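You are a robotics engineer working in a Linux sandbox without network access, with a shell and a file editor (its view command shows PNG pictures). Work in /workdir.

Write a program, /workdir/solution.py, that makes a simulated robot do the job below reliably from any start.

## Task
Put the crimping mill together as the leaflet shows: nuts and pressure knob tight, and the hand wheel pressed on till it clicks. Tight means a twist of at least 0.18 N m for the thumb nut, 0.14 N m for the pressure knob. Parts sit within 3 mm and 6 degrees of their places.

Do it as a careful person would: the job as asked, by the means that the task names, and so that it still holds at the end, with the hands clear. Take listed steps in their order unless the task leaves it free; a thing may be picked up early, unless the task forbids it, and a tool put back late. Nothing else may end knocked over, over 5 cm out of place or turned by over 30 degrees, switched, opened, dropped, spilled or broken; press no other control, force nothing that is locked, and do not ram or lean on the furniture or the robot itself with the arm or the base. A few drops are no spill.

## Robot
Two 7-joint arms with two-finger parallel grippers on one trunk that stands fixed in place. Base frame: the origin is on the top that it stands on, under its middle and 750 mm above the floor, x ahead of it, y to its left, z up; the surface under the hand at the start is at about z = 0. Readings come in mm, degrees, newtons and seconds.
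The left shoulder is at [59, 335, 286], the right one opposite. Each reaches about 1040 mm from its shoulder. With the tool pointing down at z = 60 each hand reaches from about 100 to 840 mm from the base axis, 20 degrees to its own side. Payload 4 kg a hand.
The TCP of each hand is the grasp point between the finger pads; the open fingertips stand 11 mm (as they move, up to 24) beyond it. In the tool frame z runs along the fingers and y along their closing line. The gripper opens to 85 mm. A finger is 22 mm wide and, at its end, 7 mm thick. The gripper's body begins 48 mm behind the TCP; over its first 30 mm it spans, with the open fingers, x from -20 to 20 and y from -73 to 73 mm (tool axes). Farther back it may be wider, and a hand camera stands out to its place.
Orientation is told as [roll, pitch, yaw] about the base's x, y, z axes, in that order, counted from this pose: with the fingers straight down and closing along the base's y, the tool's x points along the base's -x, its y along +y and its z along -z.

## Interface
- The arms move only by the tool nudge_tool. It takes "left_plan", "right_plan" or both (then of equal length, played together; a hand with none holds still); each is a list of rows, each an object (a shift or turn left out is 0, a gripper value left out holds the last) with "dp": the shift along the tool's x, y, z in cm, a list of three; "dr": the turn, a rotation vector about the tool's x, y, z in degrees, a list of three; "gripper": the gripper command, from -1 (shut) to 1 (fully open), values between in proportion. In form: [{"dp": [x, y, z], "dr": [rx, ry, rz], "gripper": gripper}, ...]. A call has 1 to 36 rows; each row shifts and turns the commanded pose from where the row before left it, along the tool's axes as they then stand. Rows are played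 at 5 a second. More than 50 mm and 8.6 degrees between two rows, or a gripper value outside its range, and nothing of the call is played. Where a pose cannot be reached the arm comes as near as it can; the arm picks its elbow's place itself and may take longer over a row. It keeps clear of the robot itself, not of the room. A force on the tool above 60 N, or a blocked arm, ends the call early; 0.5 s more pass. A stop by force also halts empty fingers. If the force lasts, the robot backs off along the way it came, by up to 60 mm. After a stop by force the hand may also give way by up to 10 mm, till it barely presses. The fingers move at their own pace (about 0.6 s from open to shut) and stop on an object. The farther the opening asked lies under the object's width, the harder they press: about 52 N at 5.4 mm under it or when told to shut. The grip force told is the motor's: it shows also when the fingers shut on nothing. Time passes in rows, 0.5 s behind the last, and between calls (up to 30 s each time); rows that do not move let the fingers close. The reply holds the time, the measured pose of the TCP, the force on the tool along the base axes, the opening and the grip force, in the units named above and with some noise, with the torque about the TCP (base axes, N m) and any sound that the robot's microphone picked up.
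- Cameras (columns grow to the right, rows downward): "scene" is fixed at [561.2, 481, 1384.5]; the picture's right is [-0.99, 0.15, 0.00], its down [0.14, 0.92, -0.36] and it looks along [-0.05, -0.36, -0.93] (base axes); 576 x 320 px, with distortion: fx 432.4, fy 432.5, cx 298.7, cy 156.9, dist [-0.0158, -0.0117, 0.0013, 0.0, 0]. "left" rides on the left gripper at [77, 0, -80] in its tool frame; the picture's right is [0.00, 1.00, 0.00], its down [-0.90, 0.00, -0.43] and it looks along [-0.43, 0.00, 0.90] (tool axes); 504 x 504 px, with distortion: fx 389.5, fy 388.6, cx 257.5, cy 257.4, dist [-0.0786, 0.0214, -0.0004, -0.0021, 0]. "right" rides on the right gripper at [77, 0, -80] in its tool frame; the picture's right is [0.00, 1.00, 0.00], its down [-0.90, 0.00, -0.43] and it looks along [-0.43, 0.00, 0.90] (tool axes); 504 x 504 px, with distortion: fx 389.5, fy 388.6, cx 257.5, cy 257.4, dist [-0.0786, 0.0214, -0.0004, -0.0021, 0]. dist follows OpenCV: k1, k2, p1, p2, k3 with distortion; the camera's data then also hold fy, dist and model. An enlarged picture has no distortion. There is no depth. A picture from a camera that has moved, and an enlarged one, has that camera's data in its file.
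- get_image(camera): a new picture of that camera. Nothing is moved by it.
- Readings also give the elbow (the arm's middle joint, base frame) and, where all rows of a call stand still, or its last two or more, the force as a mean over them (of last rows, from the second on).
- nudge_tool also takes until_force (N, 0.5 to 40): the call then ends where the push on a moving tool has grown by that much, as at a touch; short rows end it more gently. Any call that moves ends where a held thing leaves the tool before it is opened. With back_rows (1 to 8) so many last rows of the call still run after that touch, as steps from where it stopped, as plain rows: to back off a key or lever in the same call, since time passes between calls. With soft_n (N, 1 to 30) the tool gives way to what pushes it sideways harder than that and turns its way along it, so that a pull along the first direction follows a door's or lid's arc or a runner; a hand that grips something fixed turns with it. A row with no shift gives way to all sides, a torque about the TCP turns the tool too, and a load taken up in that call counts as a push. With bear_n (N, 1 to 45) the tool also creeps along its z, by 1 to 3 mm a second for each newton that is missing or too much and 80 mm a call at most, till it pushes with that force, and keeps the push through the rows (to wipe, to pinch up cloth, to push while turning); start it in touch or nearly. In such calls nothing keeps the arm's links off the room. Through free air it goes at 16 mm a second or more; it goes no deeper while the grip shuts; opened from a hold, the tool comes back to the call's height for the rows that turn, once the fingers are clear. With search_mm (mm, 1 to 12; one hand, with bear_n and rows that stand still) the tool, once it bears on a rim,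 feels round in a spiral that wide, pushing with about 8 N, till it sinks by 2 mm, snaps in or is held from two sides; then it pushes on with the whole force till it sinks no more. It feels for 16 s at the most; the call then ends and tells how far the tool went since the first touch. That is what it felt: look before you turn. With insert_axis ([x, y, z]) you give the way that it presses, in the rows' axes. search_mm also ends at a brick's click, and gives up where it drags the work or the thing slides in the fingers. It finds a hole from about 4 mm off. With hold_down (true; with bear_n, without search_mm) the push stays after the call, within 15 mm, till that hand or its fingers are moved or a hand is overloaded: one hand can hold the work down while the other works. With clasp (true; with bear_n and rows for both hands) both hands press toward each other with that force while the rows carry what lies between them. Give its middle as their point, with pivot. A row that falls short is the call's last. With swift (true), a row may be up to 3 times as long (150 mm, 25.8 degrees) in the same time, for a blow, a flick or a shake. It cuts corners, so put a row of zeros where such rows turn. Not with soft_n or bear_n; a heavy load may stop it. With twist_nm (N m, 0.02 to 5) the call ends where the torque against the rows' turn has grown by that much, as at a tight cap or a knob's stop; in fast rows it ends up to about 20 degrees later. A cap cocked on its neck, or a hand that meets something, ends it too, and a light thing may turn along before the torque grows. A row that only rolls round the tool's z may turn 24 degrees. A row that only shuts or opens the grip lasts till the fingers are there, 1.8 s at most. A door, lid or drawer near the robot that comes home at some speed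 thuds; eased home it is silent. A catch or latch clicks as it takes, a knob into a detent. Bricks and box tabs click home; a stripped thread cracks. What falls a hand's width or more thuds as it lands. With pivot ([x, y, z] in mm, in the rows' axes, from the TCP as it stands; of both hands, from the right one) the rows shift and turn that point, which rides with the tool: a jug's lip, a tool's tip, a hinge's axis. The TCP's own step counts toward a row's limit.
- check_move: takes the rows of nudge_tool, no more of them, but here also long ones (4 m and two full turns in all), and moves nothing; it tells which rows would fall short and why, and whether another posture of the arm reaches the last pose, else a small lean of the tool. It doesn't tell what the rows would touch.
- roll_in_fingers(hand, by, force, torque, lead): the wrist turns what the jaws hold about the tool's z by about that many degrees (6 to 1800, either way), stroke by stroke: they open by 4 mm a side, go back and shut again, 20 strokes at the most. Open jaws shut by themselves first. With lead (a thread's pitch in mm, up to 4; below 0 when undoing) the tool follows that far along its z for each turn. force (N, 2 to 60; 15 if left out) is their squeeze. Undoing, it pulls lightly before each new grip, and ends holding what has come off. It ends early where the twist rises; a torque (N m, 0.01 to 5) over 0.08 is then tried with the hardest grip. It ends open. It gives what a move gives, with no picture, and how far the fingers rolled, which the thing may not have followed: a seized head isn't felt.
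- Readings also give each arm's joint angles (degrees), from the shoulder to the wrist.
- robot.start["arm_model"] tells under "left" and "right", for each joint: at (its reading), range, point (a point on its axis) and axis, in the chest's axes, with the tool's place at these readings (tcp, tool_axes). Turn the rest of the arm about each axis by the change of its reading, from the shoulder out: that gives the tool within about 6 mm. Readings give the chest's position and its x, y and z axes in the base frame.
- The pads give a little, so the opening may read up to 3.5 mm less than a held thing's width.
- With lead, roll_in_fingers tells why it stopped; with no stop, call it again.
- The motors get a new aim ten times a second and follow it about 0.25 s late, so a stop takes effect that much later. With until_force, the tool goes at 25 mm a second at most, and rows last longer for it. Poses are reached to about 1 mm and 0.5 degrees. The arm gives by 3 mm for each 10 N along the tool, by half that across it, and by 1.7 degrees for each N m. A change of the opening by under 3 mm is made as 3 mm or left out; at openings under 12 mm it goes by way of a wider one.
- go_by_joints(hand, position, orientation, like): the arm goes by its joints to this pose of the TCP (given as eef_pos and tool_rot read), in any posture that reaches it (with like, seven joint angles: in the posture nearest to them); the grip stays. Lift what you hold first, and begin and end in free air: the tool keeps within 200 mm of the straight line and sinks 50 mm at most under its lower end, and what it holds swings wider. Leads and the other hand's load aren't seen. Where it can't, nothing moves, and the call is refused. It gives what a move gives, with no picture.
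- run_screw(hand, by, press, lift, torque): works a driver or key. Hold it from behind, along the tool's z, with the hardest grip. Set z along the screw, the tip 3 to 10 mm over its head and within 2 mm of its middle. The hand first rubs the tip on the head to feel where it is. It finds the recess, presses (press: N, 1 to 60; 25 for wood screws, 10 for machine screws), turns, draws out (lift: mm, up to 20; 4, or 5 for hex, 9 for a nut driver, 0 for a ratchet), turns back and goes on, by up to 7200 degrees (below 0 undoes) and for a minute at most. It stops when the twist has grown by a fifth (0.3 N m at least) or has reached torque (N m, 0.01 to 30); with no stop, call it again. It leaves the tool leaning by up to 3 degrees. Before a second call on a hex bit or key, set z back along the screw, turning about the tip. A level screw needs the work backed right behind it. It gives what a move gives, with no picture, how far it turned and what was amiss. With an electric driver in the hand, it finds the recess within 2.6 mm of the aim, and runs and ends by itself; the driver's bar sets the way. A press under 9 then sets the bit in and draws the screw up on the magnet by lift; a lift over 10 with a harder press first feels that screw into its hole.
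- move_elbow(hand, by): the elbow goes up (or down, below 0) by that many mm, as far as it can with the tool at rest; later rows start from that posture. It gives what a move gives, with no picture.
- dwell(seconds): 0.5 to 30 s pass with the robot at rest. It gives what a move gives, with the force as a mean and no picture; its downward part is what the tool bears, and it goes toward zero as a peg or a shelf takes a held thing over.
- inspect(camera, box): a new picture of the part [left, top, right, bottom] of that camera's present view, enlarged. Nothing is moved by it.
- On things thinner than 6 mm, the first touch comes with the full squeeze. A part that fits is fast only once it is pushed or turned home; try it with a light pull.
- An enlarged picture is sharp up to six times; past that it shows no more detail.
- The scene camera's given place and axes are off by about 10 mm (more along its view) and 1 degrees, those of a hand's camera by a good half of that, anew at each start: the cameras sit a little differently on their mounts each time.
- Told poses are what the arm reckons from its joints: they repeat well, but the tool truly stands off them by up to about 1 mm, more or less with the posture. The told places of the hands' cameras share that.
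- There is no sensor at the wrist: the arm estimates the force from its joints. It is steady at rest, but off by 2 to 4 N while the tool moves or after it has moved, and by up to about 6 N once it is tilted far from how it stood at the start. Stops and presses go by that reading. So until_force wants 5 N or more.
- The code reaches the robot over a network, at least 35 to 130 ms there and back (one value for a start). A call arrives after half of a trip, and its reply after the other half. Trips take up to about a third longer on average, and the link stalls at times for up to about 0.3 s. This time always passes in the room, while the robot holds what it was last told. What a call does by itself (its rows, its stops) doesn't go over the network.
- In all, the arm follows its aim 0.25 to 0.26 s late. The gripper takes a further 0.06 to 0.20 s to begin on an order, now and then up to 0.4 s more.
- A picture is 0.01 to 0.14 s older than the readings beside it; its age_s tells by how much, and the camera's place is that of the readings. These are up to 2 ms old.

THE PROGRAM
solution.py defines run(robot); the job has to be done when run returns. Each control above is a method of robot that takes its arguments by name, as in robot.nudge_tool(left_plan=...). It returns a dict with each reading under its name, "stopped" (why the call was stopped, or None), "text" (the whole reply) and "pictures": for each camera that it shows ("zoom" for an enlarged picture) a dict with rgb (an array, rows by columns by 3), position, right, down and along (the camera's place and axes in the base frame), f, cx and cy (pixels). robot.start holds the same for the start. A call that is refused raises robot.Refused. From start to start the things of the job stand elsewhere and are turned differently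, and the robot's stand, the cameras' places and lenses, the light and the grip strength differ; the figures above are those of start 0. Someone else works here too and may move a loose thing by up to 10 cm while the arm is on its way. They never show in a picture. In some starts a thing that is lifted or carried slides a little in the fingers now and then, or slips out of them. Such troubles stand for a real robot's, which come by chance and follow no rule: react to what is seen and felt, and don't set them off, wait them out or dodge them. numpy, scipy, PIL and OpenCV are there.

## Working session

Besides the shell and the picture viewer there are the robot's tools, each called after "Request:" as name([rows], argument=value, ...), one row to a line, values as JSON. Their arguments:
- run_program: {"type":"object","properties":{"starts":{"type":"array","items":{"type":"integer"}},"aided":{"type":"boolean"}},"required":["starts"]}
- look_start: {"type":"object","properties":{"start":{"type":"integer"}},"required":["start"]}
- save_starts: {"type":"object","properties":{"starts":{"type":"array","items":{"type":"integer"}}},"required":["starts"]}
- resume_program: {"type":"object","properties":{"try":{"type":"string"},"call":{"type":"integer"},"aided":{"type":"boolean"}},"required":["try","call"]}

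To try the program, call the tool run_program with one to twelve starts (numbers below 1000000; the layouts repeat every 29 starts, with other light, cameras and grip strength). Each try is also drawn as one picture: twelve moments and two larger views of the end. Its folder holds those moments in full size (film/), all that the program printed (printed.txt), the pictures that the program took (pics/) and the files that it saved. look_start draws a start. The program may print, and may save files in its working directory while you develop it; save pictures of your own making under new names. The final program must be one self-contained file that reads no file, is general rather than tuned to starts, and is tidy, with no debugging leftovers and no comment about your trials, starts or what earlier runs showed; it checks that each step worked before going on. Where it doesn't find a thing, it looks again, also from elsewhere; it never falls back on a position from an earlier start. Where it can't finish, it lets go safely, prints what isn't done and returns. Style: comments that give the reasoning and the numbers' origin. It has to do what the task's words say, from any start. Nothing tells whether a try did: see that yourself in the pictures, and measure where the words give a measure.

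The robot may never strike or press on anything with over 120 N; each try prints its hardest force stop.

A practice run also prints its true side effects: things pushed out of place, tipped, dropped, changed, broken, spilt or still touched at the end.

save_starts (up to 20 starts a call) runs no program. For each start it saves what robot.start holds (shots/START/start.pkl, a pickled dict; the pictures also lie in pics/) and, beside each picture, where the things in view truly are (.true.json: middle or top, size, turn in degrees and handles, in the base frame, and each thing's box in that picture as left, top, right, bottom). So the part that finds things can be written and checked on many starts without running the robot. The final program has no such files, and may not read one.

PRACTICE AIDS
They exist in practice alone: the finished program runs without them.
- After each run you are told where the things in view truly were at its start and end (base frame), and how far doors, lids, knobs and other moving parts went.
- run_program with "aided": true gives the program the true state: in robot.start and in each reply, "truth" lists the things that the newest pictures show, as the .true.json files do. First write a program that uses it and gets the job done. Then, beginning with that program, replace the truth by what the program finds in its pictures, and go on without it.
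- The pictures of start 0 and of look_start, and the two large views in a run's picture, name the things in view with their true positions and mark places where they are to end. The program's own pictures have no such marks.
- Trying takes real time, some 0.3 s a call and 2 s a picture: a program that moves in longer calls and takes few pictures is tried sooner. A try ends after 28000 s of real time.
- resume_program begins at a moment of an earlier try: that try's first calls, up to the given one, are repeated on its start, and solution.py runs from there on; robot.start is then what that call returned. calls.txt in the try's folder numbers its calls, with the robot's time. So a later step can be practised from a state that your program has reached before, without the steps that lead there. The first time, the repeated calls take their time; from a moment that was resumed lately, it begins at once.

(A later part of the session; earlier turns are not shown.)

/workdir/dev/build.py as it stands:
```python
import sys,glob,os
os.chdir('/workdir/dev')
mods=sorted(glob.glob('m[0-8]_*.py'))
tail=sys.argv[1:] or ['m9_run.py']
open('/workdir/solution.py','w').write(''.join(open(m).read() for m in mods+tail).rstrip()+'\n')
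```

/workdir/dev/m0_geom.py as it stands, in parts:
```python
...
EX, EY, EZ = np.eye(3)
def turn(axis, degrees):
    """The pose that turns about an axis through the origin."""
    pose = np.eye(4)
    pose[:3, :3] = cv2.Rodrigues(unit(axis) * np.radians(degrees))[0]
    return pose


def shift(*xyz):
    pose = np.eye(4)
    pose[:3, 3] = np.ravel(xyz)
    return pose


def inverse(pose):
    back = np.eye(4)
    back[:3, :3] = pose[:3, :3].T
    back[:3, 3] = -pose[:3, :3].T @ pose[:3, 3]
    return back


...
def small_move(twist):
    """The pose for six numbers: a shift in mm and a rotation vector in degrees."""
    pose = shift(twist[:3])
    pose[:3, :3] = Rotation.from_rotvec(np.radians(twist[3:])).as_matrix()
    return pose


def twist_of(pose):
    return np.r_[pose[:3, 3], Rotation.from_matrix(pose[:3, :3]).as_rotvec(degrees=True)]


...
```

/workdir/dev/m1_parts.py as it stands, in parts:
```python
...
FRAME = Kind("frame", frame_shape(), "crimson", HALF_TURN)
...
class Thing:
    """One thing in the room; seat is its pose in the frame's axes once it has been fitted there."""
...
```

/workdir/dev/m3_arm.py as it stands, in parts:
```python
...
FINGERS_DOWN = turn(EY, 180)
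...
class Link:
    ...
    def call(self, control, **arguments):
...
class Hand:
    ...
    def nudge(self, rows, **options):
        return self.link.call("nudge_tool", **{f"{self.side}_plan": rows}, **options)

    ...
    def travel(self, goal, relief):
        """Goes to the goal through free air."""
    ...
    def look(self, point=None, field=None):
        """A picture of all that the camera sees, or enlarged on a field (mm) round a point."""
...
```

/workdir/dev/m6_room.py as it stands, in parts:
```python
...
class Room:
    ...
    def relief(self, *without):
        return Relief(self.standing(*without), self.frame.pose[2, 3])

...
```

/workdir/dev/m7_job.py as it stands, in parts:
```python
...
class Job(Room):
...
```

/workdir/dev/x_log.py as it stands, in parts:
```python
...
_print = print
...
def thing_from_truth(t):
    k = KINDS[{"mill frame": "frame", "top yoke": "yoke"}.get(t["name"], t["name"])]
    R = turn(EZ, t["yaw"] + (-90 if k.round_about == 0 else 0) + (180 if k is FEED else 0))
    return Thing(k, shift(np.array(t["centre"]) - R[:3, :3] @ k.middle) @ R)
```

```bash
cd /workdir/runs/011_start3; cut -c1-230 log.txt | tail -n +14 | head -120
```

```text
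      fit2 frame sup=0.90 n=1127 moved=[-0.56 -0.96 -6.99 -0.59  0.04 -0.42]
      fit3 frame sup=0.85 n=1185 moved=[-5.42  0.14 -6.03  0.4   0.43 -0.54]
      fit4 frame sup=0.90 n=1129 moved=[-1.45  2.89 -5.74 -0.44  0.29 -0.18]
      fit5 frame sup=0.84 n=937 moved=[ 0.3   4.96 -4.95  0.25  0.26 -0.02]
      fit6 frame sup=0.88 n=1038 moved=[ 1.18 -0.28 -6.62  0.32 -0.44 -0.26]
      fit7 frame sup=0.83 n=868 moved=[-0.48 -0.08  0.25  0.03  0.07 -0.04]
      fit8 frame sup=0.90 n=1127 moved=[-0.16  0.03 -0.19 -0.04 -0.01 -0.02]
      fit9 frame sup=0.85 n=1185 moved=[-0.61 -0.09 -0.11  0.09 -0.01 -0.03]
      fit10 frame sup=0.90 n=1129 moved=[-0.17 -0.04  0.13 -0.02 -0.02  0.  ]
      fit11 frame sup=0.84 n=933 moved=[ 0.14  0.22 -0.03 -0.02 -0.06 -0.  ]
      fit12 frame sup=0.88 n=1038 moved=[ 0.03 -0.11  0.04 -0.05 -0.05  0.01]
right [-1.31  2.37 -6.42 -0.49  0.14  0.32] [ 543.97 -118.91    2.06   -0.     -0.   -112.49]
   #19 t=49.8 real=3.6 nudge_ r n=17  p=[269.0, -580.3, 347.2] r=[0.3, -0.2, 129.8] F=[0.8, -3.5, -1.1] M=[0.41, 0.17, -0.11] w=85.3 g=0.1  
   #20 t=57.3 real=5.4 nudge_ l n=34  p=[511.2, -101.1, 232.3] r=[-11.8, 9.4, 39.1] F=[-0.6, 1.4, -0.4] M=[-0.22, -0.2, -0.07] w=85.3 g=0.0  
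   #22 t=59.3 real=1.4 nudge_ l n=6  p=[438.7, -156.2, 195.2] r=[-26.5, -14.5, 63.3] F=[-1.4, 3.2, -2.4] M=[-0.39, -0.56, 0.07] w=85.3 g=0.1  
   #24 t=64.9 real=4.2 nudge_ l n=24  p=[585.3, -19.7, 198.9] r=[28.4, -9.9, -162.6] F=[-0.8, 1.0, -0.2] M=[-0.18, -0.29, -0.04] w=85.3 g=0.0  
   #26 t=68.1 real=2.3 nudge_ l n=12  p=[486.4, -147.5, 222.6] r=[-20.5, 22.8, 135.9] F=[-1.1, 1.6, -0.7] M=[-0.31, -0.19, 0.08] w=85.3 g=0.1  
   #28 t=70.7 real=1.9 nudge_ l n=9  p=[492.5, -103.3, 226.4] r=[11.3, 27.6, -157.1] F=[-1.5, 1.0, -1.9] M=[-0.42, -0.5, 0.08] w=85.3 g=0.0  
   #30 t=74.2 real=2.4 nudge_ l n=14  p=[536.7, -32.9, 213.1] r=[-2.2, -14.7, -79.9] F=[-1.0, 1.1, -0.2] M=[-0.09, -0.29, 0.04] w=85.3 g=0.1  
      fit13 frame sup=0.87 n=1065 moved=[-1.51 -5.67  0.29 -0.44  0.28 -0.55]
      fit14 frame sup=0.91 n=1128 moved=[ 0.45 -5.59 -1.22 -0.54  0.3  -0.32]
      fit15 frame sup=0.85 n=1120 moved=[ 2.25  2.28  2.67  0.35 -0.21 -0.38]
      fit16 frame sup=0.86 n=963 moved=[ 5.06 -1.98 -0.19 -0.32 -0.01 -0.58]
      fit17 frame sup=0.83 n=918 moved=[ 3.54  1.71  2.05  0.1   0.02 -0.58]
      fit18 frame sup=0.91 n=1128 moved=[-3.23  2.48  0.65  0.34  0.32 -0.35]
      fit19 frame sup=0.87 n=1065 moved=[-0.13 -0.14  0.02 -0.18  0.05 -0.03]
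      fit20 frame sup=0.91 n=1128 moved=[ 0.03  0.29 -0.05 -0.08  0.11  0.  ]
      fit21 frame sup=0.85 n=1120 moved=[ 0.07 -0.14 -0.08 -0.06  0.04 -0.02]
      fit22 frame sup=0.86 n=963 moved=[ 0.08  0.1   0.02 -0.11  0.17  0.  ]
      fit23 frame sup=0.83 n=918 moved=[ 0.1  -0.08  0.07 -0.09  0.12  0.04]
      fit24 frame sup=0.91 n=1128 moved=[-0.15 -0.01  0.02 -0.08  0.08  0.01]
left [-3.22  0.21  1.47  0.01 -0.22 -0.49] [ 542.9  -118.87    1.83   -0.     -0.   -112.62]
== state feed table at call 31 real 68
   #32 t=76.9 real=2.0 nudge_ l n=6  p=[563.4, 81.4, 114.1] r=[-0.4, 0.2, -90.7] F=[0.3, 0.8, -1.0] M=[-0.22, -0.01, 0.17] w=85.3 g=0.1  
   #34 t=78.3 real=1.0 nudge_ l n=3  p=[564.9, 141.7, 103.9] r=[0.0, 0.0, -91.3] F=[-0.3, 0.9, -1.7] M=[-0.14, -0.14, 0.13] w=85.3 g=0.1  
      fit25 feed table sup=0.74 n=401 moved=[-0.24 -0.32  0.9  -0.04  0.06 -0.1 ]
feed table left cost 0.0 drop 0.0 tilt 0 lean 0 hold 1.0
   #36 t=79.6 real=0.9 nudge_ l n=1  p=[564.9, 141.6, 104.0] r=[0.1, 0.0, -91.3] F=[-0.3, 0.5, -1.6] M=[-0.11, -0.14, 0.13] w=59.2 g=0.1  
   #37 t=80.6 real=0.7 nudge_ l n=2  p=[565.1, 140.4, 99.3] r=[0.0, 0.0, -91.3] F=[-0.9, 0.4, -1.0] M=[-0.35, -0.17, 0.25] w=59.2 g=0.0  
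   #38 t=83.0 real=1.8 nudge_ l n=9 {'until_force': 8} p=[564.2, 141.7, 59.5] r=[0.1, -0.1, -90.8] F=[0.5, 0.4, -0.1] M=[-0.15, 0.09, 0.12] w=59.2 g=0.1  
   #39 t=84.5 real=2.1 nudge_ l n=1  p=[564.2, 141.6, 59.9] r=[0.1, -0.1, -90.8] F=[0.5, 0.5, 0.0] M=[-0.15, 0.05, 0.14] w=50.0 g=50.6  
   #40 t=86.2 real=2.1 nudge_ l n=6  p=[564.2, 141.5, 99.7] r=[-0.1, 0.2, -91.1] F=[-0.1, -0.1, -2.3] M=[-0.08, -0.02, 0.07] w=50.0 g=50.7  
   #41 t=89.1 real=3.3 nudge_ l n=11  p=[494.9, -98.7, 79.4] r=[-0.1, -0.3, -112.8] F=[-0.1, 0.2, -1.6] M=[0.13, -0.11, 0.24] w=50.0 g=50.9  
      fit26 feed table sup=0.77 n=376 moved=[ 0.03  0.15 -0.19  0.01 -0.15 -0.2 ]
      fit27 frame sup=0.93 n=512 moved=[ 0.24  0.5   0.27 -0.04  0.12  0.04]
   #44 t=90.4 real=1.2 nudge_ l n=2  p=[495.2, -99.1, 74.1] r=[0.2, 0.4, -112.4] F=[-0.1, -0.2, -1.4] M=[0.03, 0.13, 0.19] w=50.0 g=50.7  
      fit28 feed table sup=0.77 n=376 moved=[-0.17 -0.16  0.13 -0.08  0.11 -0.04]
      fit29 frame sup=0.94 n=476 moved=[ 0.04  0.1   0.09 -0.02 -0.02 -0.03]
   #47 t=91.6 real=1.2 nudge_ l n=2  p=[495.2, -99.0, 73.8] r=[-0.1, -0.3, -112.3] F=[-0.3, 0.3, -1.4] M=[-0.18, -0.03, 0.27] w=50.0 g=50.5  
      fit30 feed table sup=0.79 n=376 moved=[-0.03 -0.02  0.   -0.06  0.01 -0.02]
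      fit31 frame sup=0.93 n=475 moved=[-0.04  0.04  0.11  0.    0.01 -0.01]
   #50 t=93.5 real=1.8 nudge_ l n=5 {'until_force': 8} p=[495.4, -98.8, 61.0] r=[-0.1, -0.2, -112.4] F=[-1.0, -0.4, -0.6] M=[-0.02, -0.2, 0.17] w=50.0 g=51.1  
lowered feed table None 0.18 [-1.  -0.4 -0.6]
   #51 t=94.5 real=0.9 nudge_ l n=1  p=[495.7, -98.7, 61.1] r=[-0.2, 0.0, -112.3] F=[-0.8, -0.3, -0.8] M=[-0.03, -0.15, 0.05] w=53.5 g=0.1  
   #52 t=96.0 real=1.3 nudge_ l n=5  p=[495.2, -99.2, 100.1] r=[-0.1, 0.0, -112.3] F=[0.1, -0.3, -0.5] M=[-0.02, 0.01, 0.15] w=53.5 g=0.0  
   #53 t=97.2 real=0.8 nudge_ l n=1  p=[495.2, -99.2, 100.0] r=[-0.1, 0.0, -112.3] F=[0.1, -0.3, -0.5] M=[-0.02, 0.02, 0.15] w=85.3 g=0.1  
      fit32 frame sup=0.95 n=658 moved=[-0.04 -0.35 -0.51 -0.04  0.01  0.  ]
      fit33 feed table sup=0.79 n=454 moved=[-0.31  0.26  0.18  0.08  0.02  0.1 ]
seated feed table 0.79 454 [-0.31  0.26  0.18  0.08  0.02  0.1 ]
== state delivery table at call 55 real 96
   #56 t=100.1 real=2.1 nudge_ l n=9  p=[632.0, 78.6, 102.0] r=[-0.1, 10.1, -91.1] F=[-0.2, 0.3, -1.7] M=[-0.06, -0.16, 0.17] w=85.3 g=0.0  
   #58 t=101.5 real=1.1 nudge_ l n=3  p=[632.5, 137.5, 101.5] r=[0.2, 9.8, -90.7] F=[0.4, 0.0, -0.8] M=[-0.1, 0.04, 0.08] w=85.3 g=0.1  
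      fit34 delivery table sup=0.77 n=265 moved=[-0.03  0.27  0.7   0.09  0.14 -0.02]
delivery table left cost 1.38 drop 0.0 tilt 10 lean 10 hold 1.0
   #60 t=102.9 real=1.0 nudge_ l n=1  p=[632.5, 137.2, 101.5] r=[0.2, 9.9, -90.8] F=[0.4, 0.0, -0.8] M=[-0.1, 0.03, 0.08] w=59.2 g=0.0  
   #61 t=103.9 real=0.8 nudge_ l n=2  p=[633.7, 138.2, 98.3] r=[0.2, 9.9, -90.8] F=[-0.3, -0.2, -0.1] M=[0.02, -0.05, 0.17] w=59.2 g=0.0  
   #62 t=106.5 real=2.0 nudge_ l n=10 {'until_force': 8} p=[632.0, 138.3, 57.5] r=[-0.3, 9.8, -91.3] F=[-0.3, 0.4, -1.5] M=[-0.22, -0.09, 0.23] w=59.2 g=0.1  
   #63 t=108.2 real=2.1 nudge_ l n=1  p=[632.0, 138.3, 57.9] r=[-0.3, 9.8, -91.3] F=[-0.4, 0.4, -1.3] M=[-0.24, -0.14, 0.23] w=50.0 g=50.9  
   #64 t=110.0 real=1.8 nudge_ l n=6  p=[633.5, 138.1, 97.6] r=[-0.3, 9.8, -91.3] F=[0.7, -0.6, -1.9] M=[0.09, 0.01, 0.14] w=50.0 g=50.1  
   #65 t=116.6 real=6.9 nudge_ l n=30  p=[592.9, -137.5, 76.5] r=[0.1, 9.6, 67.7] F=[-1.3, 0.5, -0.5] M=[-0.04, -0.15, 0.13] w=50.0 g=51.1  
      fit35 delivery table sup=0.89 n=176 moved=[-0.48 -0.14 -0.38 -0.04 -0.34  0.15]
      fit36 frame sup=0.89 n=270 moved=[-0.17  0.06 -0.12  0.04 -0.12 -0.04]
   #68 t=117.9 real=1.2 nudge_ l n=2  p=[591.8, -137.7, 72.2] r=[0.1, 9.6, 67.2] F=[-1.3, 0.3, -0.2] M=[-0.05, -0.18, 0.17] w=50.0 g=50.3  
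      fit37 delivery table sup=0.85 n=176 moved=[-0.03 -0.06  0.   -0.04  0.07  0.05]
      fit38 frame sup=0.89 n=268 moved=[ 0.26 -0.14  0.11 -0.01 -0.01  0.03]
   #71 t=119.8 real=1.9 nudge_ l n=5 {'until_force': 8} p=[591.6, -137.7, 58.6] r=[0.1, 9.6, 67.2] F=[0.3, -0.3, -0.9] M=[-0.06, -0.01, 0.24] w=50.0 g=50.7  
lowered delivery table None -0.36 [ 0.3 -0.3 -0.9]
   #72 t=120.9 real=1.0 nudge_ l n=1  p=[591.5, -137.7, 58.7] r=[0.1, 9.6, 67.2] F=[0.4, -0.4, -0.5] M=[-0.05, -0.01, 0.23] w=53.5 g=0.1  
   #73 t=122.5 real=1.2 nudge_ l n=5  p=[591.3, -137.5, 97.8] r=[0.0, 9.6, 67.2] F=[-0.9, -0.1, -0.9] M=[-0.03, -0.1, -0.06] w=53.5 g=0.0  
   #74 t=123.7 real=0.9 nudge_ l n=1  p=[591.6, -137.5, 98.3] r=[-0.1, 9.6, 67.2] F=[-0.7, 0.2, -0.9] M=[0.0, -0.04, -0.09] w=85.3 g=0.2  
      fit39 frame sup=0.95 n=370 moved=[-0.07 -0.05  0.35 -0.03  0.01 -0.03]
      fit40 delivery table sup=0.92 n=286 moved=[-0.2  -0.27 -0.6   0.11  0.23 -0.06]
seated delivery table 0.92 286 [-0.2  -0.27 -0.6   0.11  0.23 -0.06]
== state paper guide at call 76 real 126
   #77 t=131.0 real=5.7 nudge_ l n=31  p=[271.3, 581.7, 343.7] r=[0.2, -0.1, -130.0] F=[-0.4, -0.5, 0.0] M=[0.0, -0.07, 0.19] w=85.3 g=0.0  
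   #78 t=131.8 real=0.9 move_e l n=0 {'by': 300} p=[271.4, 581.4, 343.6] r=[0.2, -0.1, -130.0] F=[-0.4, -0.5, 0.1] M=[0.02, -0.08, 0.19] w=85.3 g=0.0  ['left hand out of reach, approached as far as the arm can: row 1']
   #79 t=133.1 real=0.9 nudge_ l n=2  p=[270.2, 580.5, 345.7] r=[0.2, -0.1, -130.1] F=[-0.5, -0.3, 0.7] M=[0.03, -0.15, 0.16] w=85.3 g=0.0  
   #80 t=137.3 real=3.2 nudge_ r n=17  p=[728.5, -393.7, 92.0] r=[0.0, 0.1, 59.0] F=[1.5, -0.7, -0.9] M=[0.27, 0.33, -0.01] w=85.3 g=0.1  
   #82 t=138.7 real=1.0 nudge_ r n=3  p=[696.7, -447.4, 81.5] r=[-0.2, -0.1, 59.2] F=[0.8, -1.4, -2.4] M=[0.23, 0.22, -0.06] w=85.3 g=0.1  
      fit41 paper guide sup=0.93 n=276 moved=[-0.08  0.63 -0.58 -1.1  -0.69 -0.28]
paper guide right cost 1.21 drop 0.0 tilt 1 lean 0 hold 0.71
   #84 t=140.1 real=1.0 nudge_ r n=1  p=[696.7, -447.3, 81.1] r=[-0.1, -0.1, 59.2] F=[0.9, -1.4, -2.3] M=[0.23, 0.21, -0.06] w=17.2 g=0.0  
   #85 t=141.1 real=0.7 nudge_ r n=2  p=[695.8, -445.2, 77.2] r=[-0.7, 0.8, 58.7] F=[1.7, -0.8, -0.6] M=[0.13, 0.32, -0.03] w=17.2 g=0.0  
   #86 t=143.7 real=2.0 nudge_ r n=10 {'until_force': 8} p=[696.4, -445.5, 36.3] r=[-0.9, 1.2, 58.7] F=[0.3, -2.0, 1.2] M=[0.34, 0.15, -0.02] w=17.2 g=0.0  
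   #87 t=144.8 real=1.1 nudge_ r n=1  p=[696.5, -445.5, 36.5] r=[-0.9, 1.2, 58.7] F=[0.2, -2.0, 1.6] M=[0.36, 0.14, -0.02] w=8.0 g=50.5  
   #88 t=146.8 real=2.0 nudge_ r n=7  p=[696.0, -445.7, 76.3] r=[-0.2, 1.1, 58.7] F=[2.1, 0.2, -1.9] M=[0.04, 0.47, -0.16] w=8.0 g=50.8  
   #89 t=150.9 real=4.6 nudge_ r n=17  p=[482.6, -120.3, 92.8] r=[-0.1, 0.3, 157.2] F=[0.1, -1.6, 0.1] M=[0.32, -0.09, 0.03] w=8.0 g=50.9  
      fit42 paper guide sup=0.93 n=130 moved=[-0.08  0.51 -0.45 -0.1   0.06 -0.21]
      fit43 frame sup=0.87 n=419 moved=[-0.71  0.85 -0.2   0.07  0.01  0.15]
   #92 t=152.1 real=1.2 nudge_ r n=2  p=[484.7, -121.0, 88.8] r=[0.1, -0.2, 157.7] F=[-0.3, -1.8, -0.1] M=[0.29, -0.13, -0.04] w=8.0 g=50.6  
      fit44 paper guide sup=0.89 n=128 moved=[-0.    0.21 -0.26  0.15  0.06 -0.01]
      fit45 frame sup=0.85 n=414 moved=[ 0.07  0.12  0.14 -0.01 -0.02 -0.01]
   #95 t=153.4 real=1.1 nudge_ r n=2  p=[484.6, -120.9, 90.3] r=[-0.1, 0.3, 157.7] F=[1.1, -1.1, 0.9] M=[0.28, 0.12, -0.09] w=8.0 g=50.9  
      fit46 paper guide sup=0.89 n=130 moved=[-0.02  0.19 -0.31  0.8   0.09 -0.03]
      fit47 frame sup=0.86 n=416 moved=[ 0.11 -0.28 -0.16 -0.02  0.02 -0.01]
   #98 t=154.6 real=1.2 nudge_ r n=2  p=[484.6, -120.9, 90.4] r=[-0.3, 0.8, 157.7] F=[1.6, -1.5, 0.8] M=[0.33, 0.17, -0.13] w=8.0 g=50.7  
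      fit48 paper guide sup=0.91 n=128 moved=[ 0.    0.14 -0.18  0.2  -0.04  0.03]
      fit49 frame sup=0.87 n=424 moved=[-0.26  0.09  0.07  0.01  0.    0.01]
   #101 t=156.6 real=2.1 nudge_ r n=5 {'until_force': 8} p=[484.1, -120.5, 83.2] r=[0.1, 1.0, 157.7] F=[0.7, 0.4, 0.7] M=[0.04, 0.09, -0.06] w=8.0 g=50.5 stopped in row 5 (right hand): the force on the tool changed by as much as w
lowered paper guide stopped in row 5 (right hand): the force on the tool changed by as much as was asked; the commanded pose now lies on the row's line, as far along as the tool got 4.92 [0.7 0.4 0.7]
Traceback (most recent call last):
  File "solution.py", line 1316, in run
    job.fit_part(kind)
    ~~~~~~~~~~~~^^^^^^
  File "solution.py", line 1230, in fit_part
    self.lower_in(plan)
    ~~~~~~~~~~~~~^^^^^^
  File "solution.py", line 1201, in lower_in
    raise Trouble(f"the {hand.load.kind.name} stops {short:.1f} mm short")
<run_path>.Trouble: the paper guide stops 4.9 mm short
```

View /workdir/runs/011_start3/film.png

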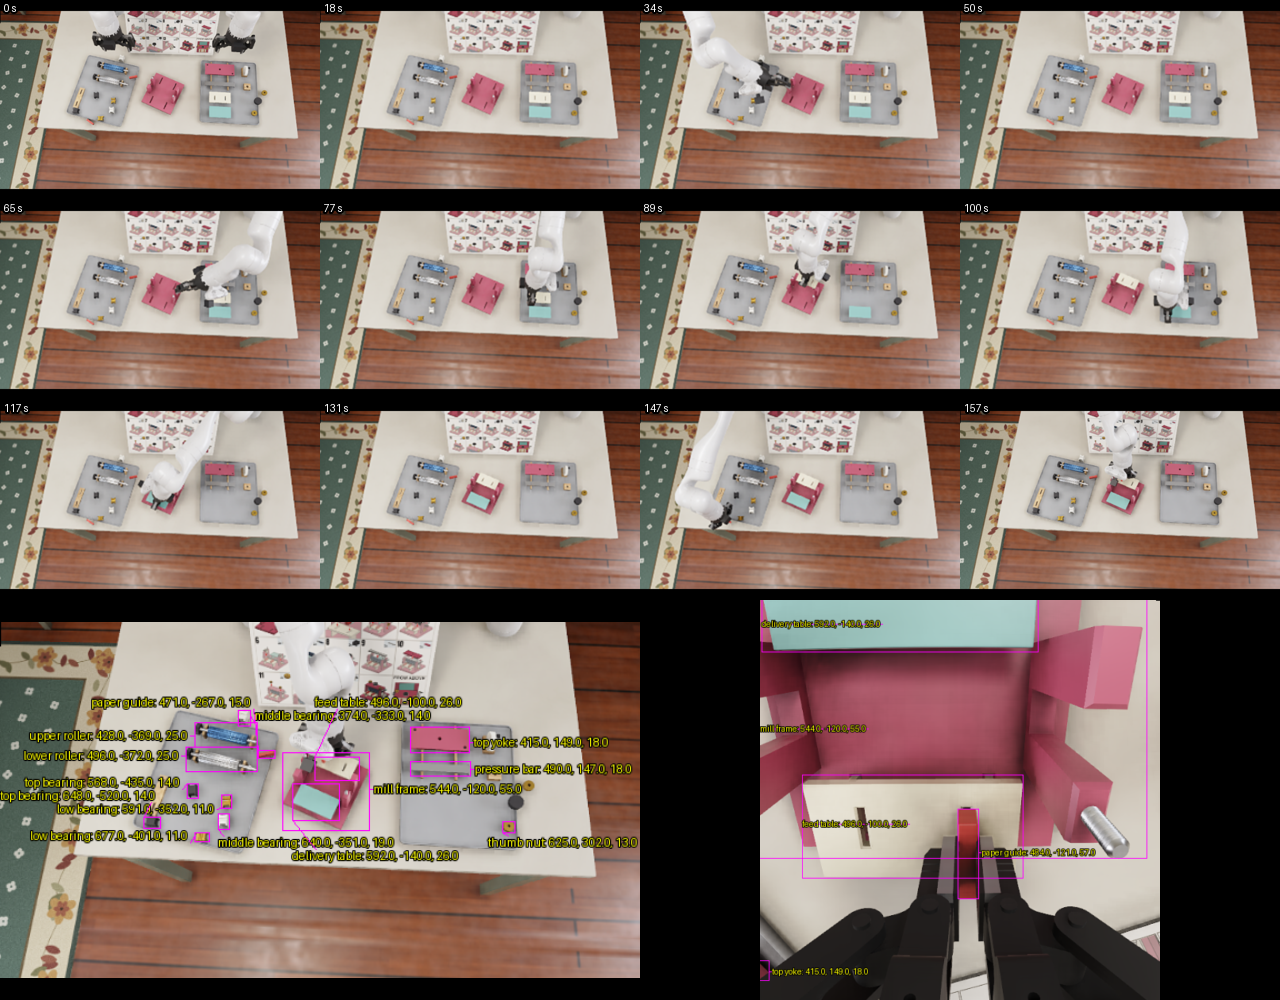

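```bash
cd /workdir/runs/011_start3; python3 -c "
import cv2,numpy as np
ims=[cv2.imread(f'fit{n:03d}.jpg') for n in (48,33,41)]
cv2.imwrite('/tmp/a.png',cv2.resize(np.vstack(ims),None,fx=1.2,fy=1.2,interpolation=cv2.INTER_CUBIC))"; ls pics | head -5; ls pics | tail -3
```

```text
000_left.json
000_left.png
000_right.json
000_right.png
000_scene.json
120_zoom.png
121_zoom.json
121_zoom.png
```

View /tmp/a.png

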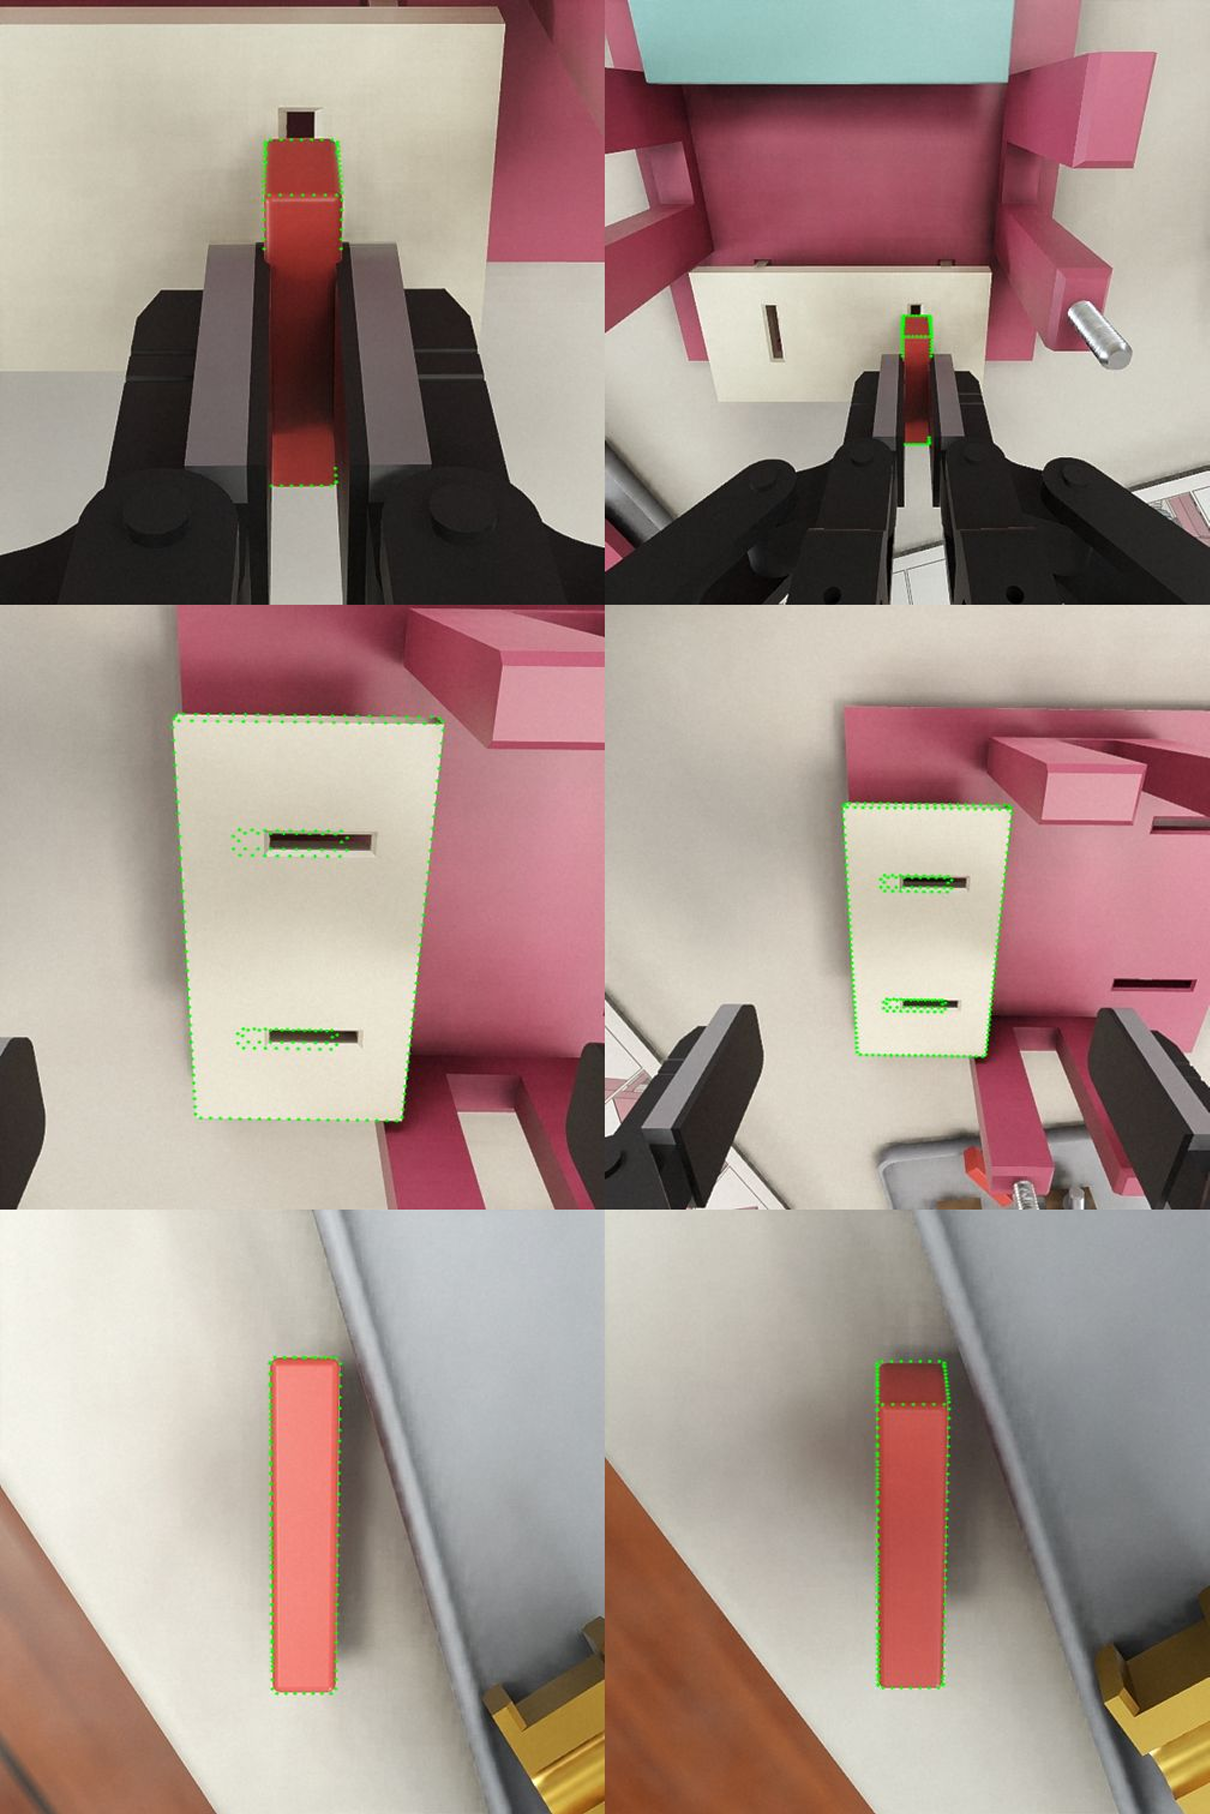

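```bash
cd /workdir/dev; sed -i 's/ + (180 if k is FEED else 0))/)/' x_log.py
cat > x_exp.py <<'E'
def run(robot):
    job = Job(robot)
    job.frame = Thing(FRAME, shift(544, -120, 1))
    h = job.hands[1]
    h.travel(shift(520, -150, 200) @ turn(EZ, 160) @ FINGERS_DOWN, job.relief())
    def cam():
        v = h.look(); return v.tool
    rng = np.random.default_rng(0)
    base = cam(); cmd = base.copy()
    for k, tw in enumerate([(0,0,0,0,0,0),(.5,0,0,0,0,0),(.5,0,0,0,0,0),(-.5,0,0,0,0,0),(-.5,0,0,0,0,0),(0,1,0,0,0,0),(0,-1,0,0,0,0),(0,0,0,0,.4,0),(0,0,0,0,-.4,0),(0,0,0,0,0,.4),(0,0,0,0,0,-.4),
            (0,0,10,0,0,0),(0,0,10,0,0,0),(0,0,-20,0,0,0),(3,0,0,0,0,0),(-3,0,0,0,0,0),(0,0,5,0,0,0),(.5,.5,2,0,0,0),(-.5,-.5,2,0,0,0),(0,0,2,0,0,0)]):
        tw = np.array(tw, float); cmd = cmd @ small_move(tw)
        h.nudge([{"dp": (tw[:3] / 10).tolist(), "dr": tw[3:].tolist()}, {}])
        a = twist_of(inverse(cmd) @ cam())
        job.link.call("dwell", seconds=1.0)
        b = twist_of(inverse(cmd) @ cam())
        _print(tw, a, b - a)
E
python3 build.py x_log.py x_exp.py
```

```text
(no output)
```

Request:
run_program(starts=[3])

```text
start 3: the program ran to its end; ended at 61 s after 82 calls; force stops 0; side effects: none; picture: runs/012_start3/film.png
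truly, at the start (base frame, mm): mill frame middle [544.0, -120.0, 55.0], turned -112.0 degrees; low bearing middle [591.0, -352.0, 11.0], turned -83.0 degrees; low bearing middle [677.0, -401.0, 11.0], turned 3.0 degrees; middle bearing middle [374.0, -333.0, 14.0], turned -102.0 degrees; middle bearing middle [640.0, -351.0, 19.0], turned -86.0 degrees; top bearing middle [648.0, -520.0, 14.0], turned -4.0 degrees; top bearing middle [568.0, -435.0, 14.0], turned 99.0 degrees; lower roller middle [496.0, -372.0, 25.0], turned 168.0 degrees; upper roller middle [428.0, -369.0, 25.0], turned 168.0 degrees; pressure bar middle [490.0, 147.0, 18.0], turned 89.0 degrees; top yoke middle [415.0, 149.0, 18.0], turned 89.0 degrees; feed table middle [565.0, 141.0, 25.0], turned 89.0 degrees; delivery table middle [633.0, 140.0, 25.0], turned 89.0 degrees; paper guide middle [697.0, -446.0, 10.0], turned -31.0 degrees; paper guide middle [471.0, -267.0, 15.0], turned -165.0 degrees; thumb nut middle [625.0, 302.0, 13.0], turned -153.0 degrees
truly, at the end (base frame, mm): mill frame middle [544.0, -120.0, 55.0], turned -112.0 degrees; low bearing middle [591.0, -352.0, 11.0], turned -83.0 degrees; low bearing middle [677.0, -401.0, 11.0], turned 3.0 degrees; middle bearing middle [374.0, -333.0, 14.0], turned -102.0 degrees; middle bearing middle [640.0, -351.0, 19.0], turned -86.0 degrees; top bearing middle [648.0, -520.0, 14.0], turned -4.0 degrees; top bearing middle [568.0, -435.0, 14.0], turned 99.0 degrees; lower roller middle [496.0, -372.0, 25.0], turned 168.0 degrees; upper roller middle [428.0, -369.0, 25.0], turned 168.0 degrees; pressure bar middle [490.0, 147.0, 18.0], turned 89.0 degrees; top yoke middle [415.0, 149.0, 18.0], turned 89.0 degrees; feed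 table middle [565.0, 141.0, 25.0], turned 89.0 degrees; delivery table middle [633.0, 140.0, 25.0], turned 89.0 degrees; paper guide middle [697.0, -446.0, 10.0], turned -31.0 degrees; paper guide middle [471.0, -267.0, 15.0], turned -165.0 degrees; thumb nut middle [625.0, 302.0, 13.0], turned -153.0 degrees
[0. 0. 0. 0. 0. 0.] [-0.08  0.09 -0.18  0.01  0.01 -0.05] [-0.04 -0.09 -0.01 -0.   -0.   -0.  ]
[0.5 0.  0.  0.  0.  0. ] [ 0.41 -0.42 -0.26 -0.01  0.03 -0.07] [-0.08  0.03  0.01  0.    0.01  0.  ]
[0.5 0.  0.  0.  0.  0. ] [-0.18 -0.39 -0.26 -0.01  0.03 -0.07] [0. 0. 0. 0. 0. 0.]
[-0.5  0.   0.   0.   0.   0. ] [ 0.32 -0.39 -0.26 -0.01  0.03 -0.07] [0. 0. 0. 0. 0. 0.]
[-0.5  0.   0.   0.   0.   0. ] [-0.19  0.16 -0.4  -0.01  0.   -0.05] [ 0.09 -0.03  0.09 -0.   -0.    0.  ]
[0. 1. 0. 0. 0. 0.] [ 0.29 -0.16 -0.19  0.    0.01 -0.07] [-0.    0.01  0.1  -0.01 -0.   -0.  ]
[ 0. -1.  0.  0.  0.  0.] [ 0.06 -0.11 -0.17 -0.01  0.02 -0.07] [-0.09  0.03  0.   -0.    0.   -0.  ]
[0.  0.  0.  0.  0.4 0. ] [-0.    0.08 -0.17  0.17  0.07 -0.06] [-0.   -0.01 -0.    0.01 -0.   -0.  ]
[ 0.   0.   0.   0.  -0.4  0. ] [-0.06 -0.13 -0.19  0.01  0.01 -0.05] [-0.05  0.14  0.01 -0.    0.   -0.  ]
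[0.  0.  0.  0.  0.  0.4] [ 0.01 -0.05  0.32 -0.    0.02  0.04] [-0.    0.02 -0.   -0.01 -0.   -0.01]
[ 0.   0.   0.   0.   0.  -0.4] [ 0.   -0.04  0.32 -0.01  0.01  0.44] [ 0.   -0.01  0.    0.01  0.    0.  ]
[ 0.  0. 10.  0.  0.  0.] [ 0.4  -0.07 -0.41 -0.01 -0.    0.43] [ 0.11 -0.06 -0.09  0.01  0.01  0.  ]
[ 0.  0. 10.  0.  0.  0.] [ 0.26 -0.42 -0.22 -0.01 -0.02  0.43] [ 0.02 -0.03 -0.18  0.02  0.02  0.01]
[  0.   0. -20.   0.   0.   0.] [-0.14 -0.23 -0.77  0.02  0.03  0.44] [-0.01  0.02  0.19 -0.01 -0.01 -0.  ]
[3. 0. 0. 0. 0. 0.] [ 0.8  -0.35 -0.71 -0.01  0.    0.44] [-0.08  0.03 -0.08  0.01  0.01 -0.01]
[-3.  0.  0.  0.  0.  0.] [-0.04 -0.23 -0.36  0.    0.03  0.43] [ 0.09  0.07  0.06 -0.01 -0.03  0.01]
[0. 0. 5. 0. 0. 0.] [ 0.04  0.16  0.08 -0.01 -0.02  0.44] [ 0.07 -0.15 -0.19  0.02  0.01 -0.  ]
[0.5 0.5 2.  0.  0.  0. ] [-0.49 -0.44  0.28 -0.01 -0.01  0.44] [-0.02 -0.11 -0.09  0.01  0.01 -0.  ]
[-0.5 -0.5  2.   0.   0.   0. ] [-0.08 -0.03 -0.59 -0.    0.01  0.46] [-0.02 -0.11 -0.09  0.01  0.01 -0.  ]
[0. 0. 2. 0. 0. 0.] [ 0.21 -0.34 -0.3  -0.01 -0.    0.46] [ 0.01 -0.01 -0.09  0.01  0.01 -0.  ]
```

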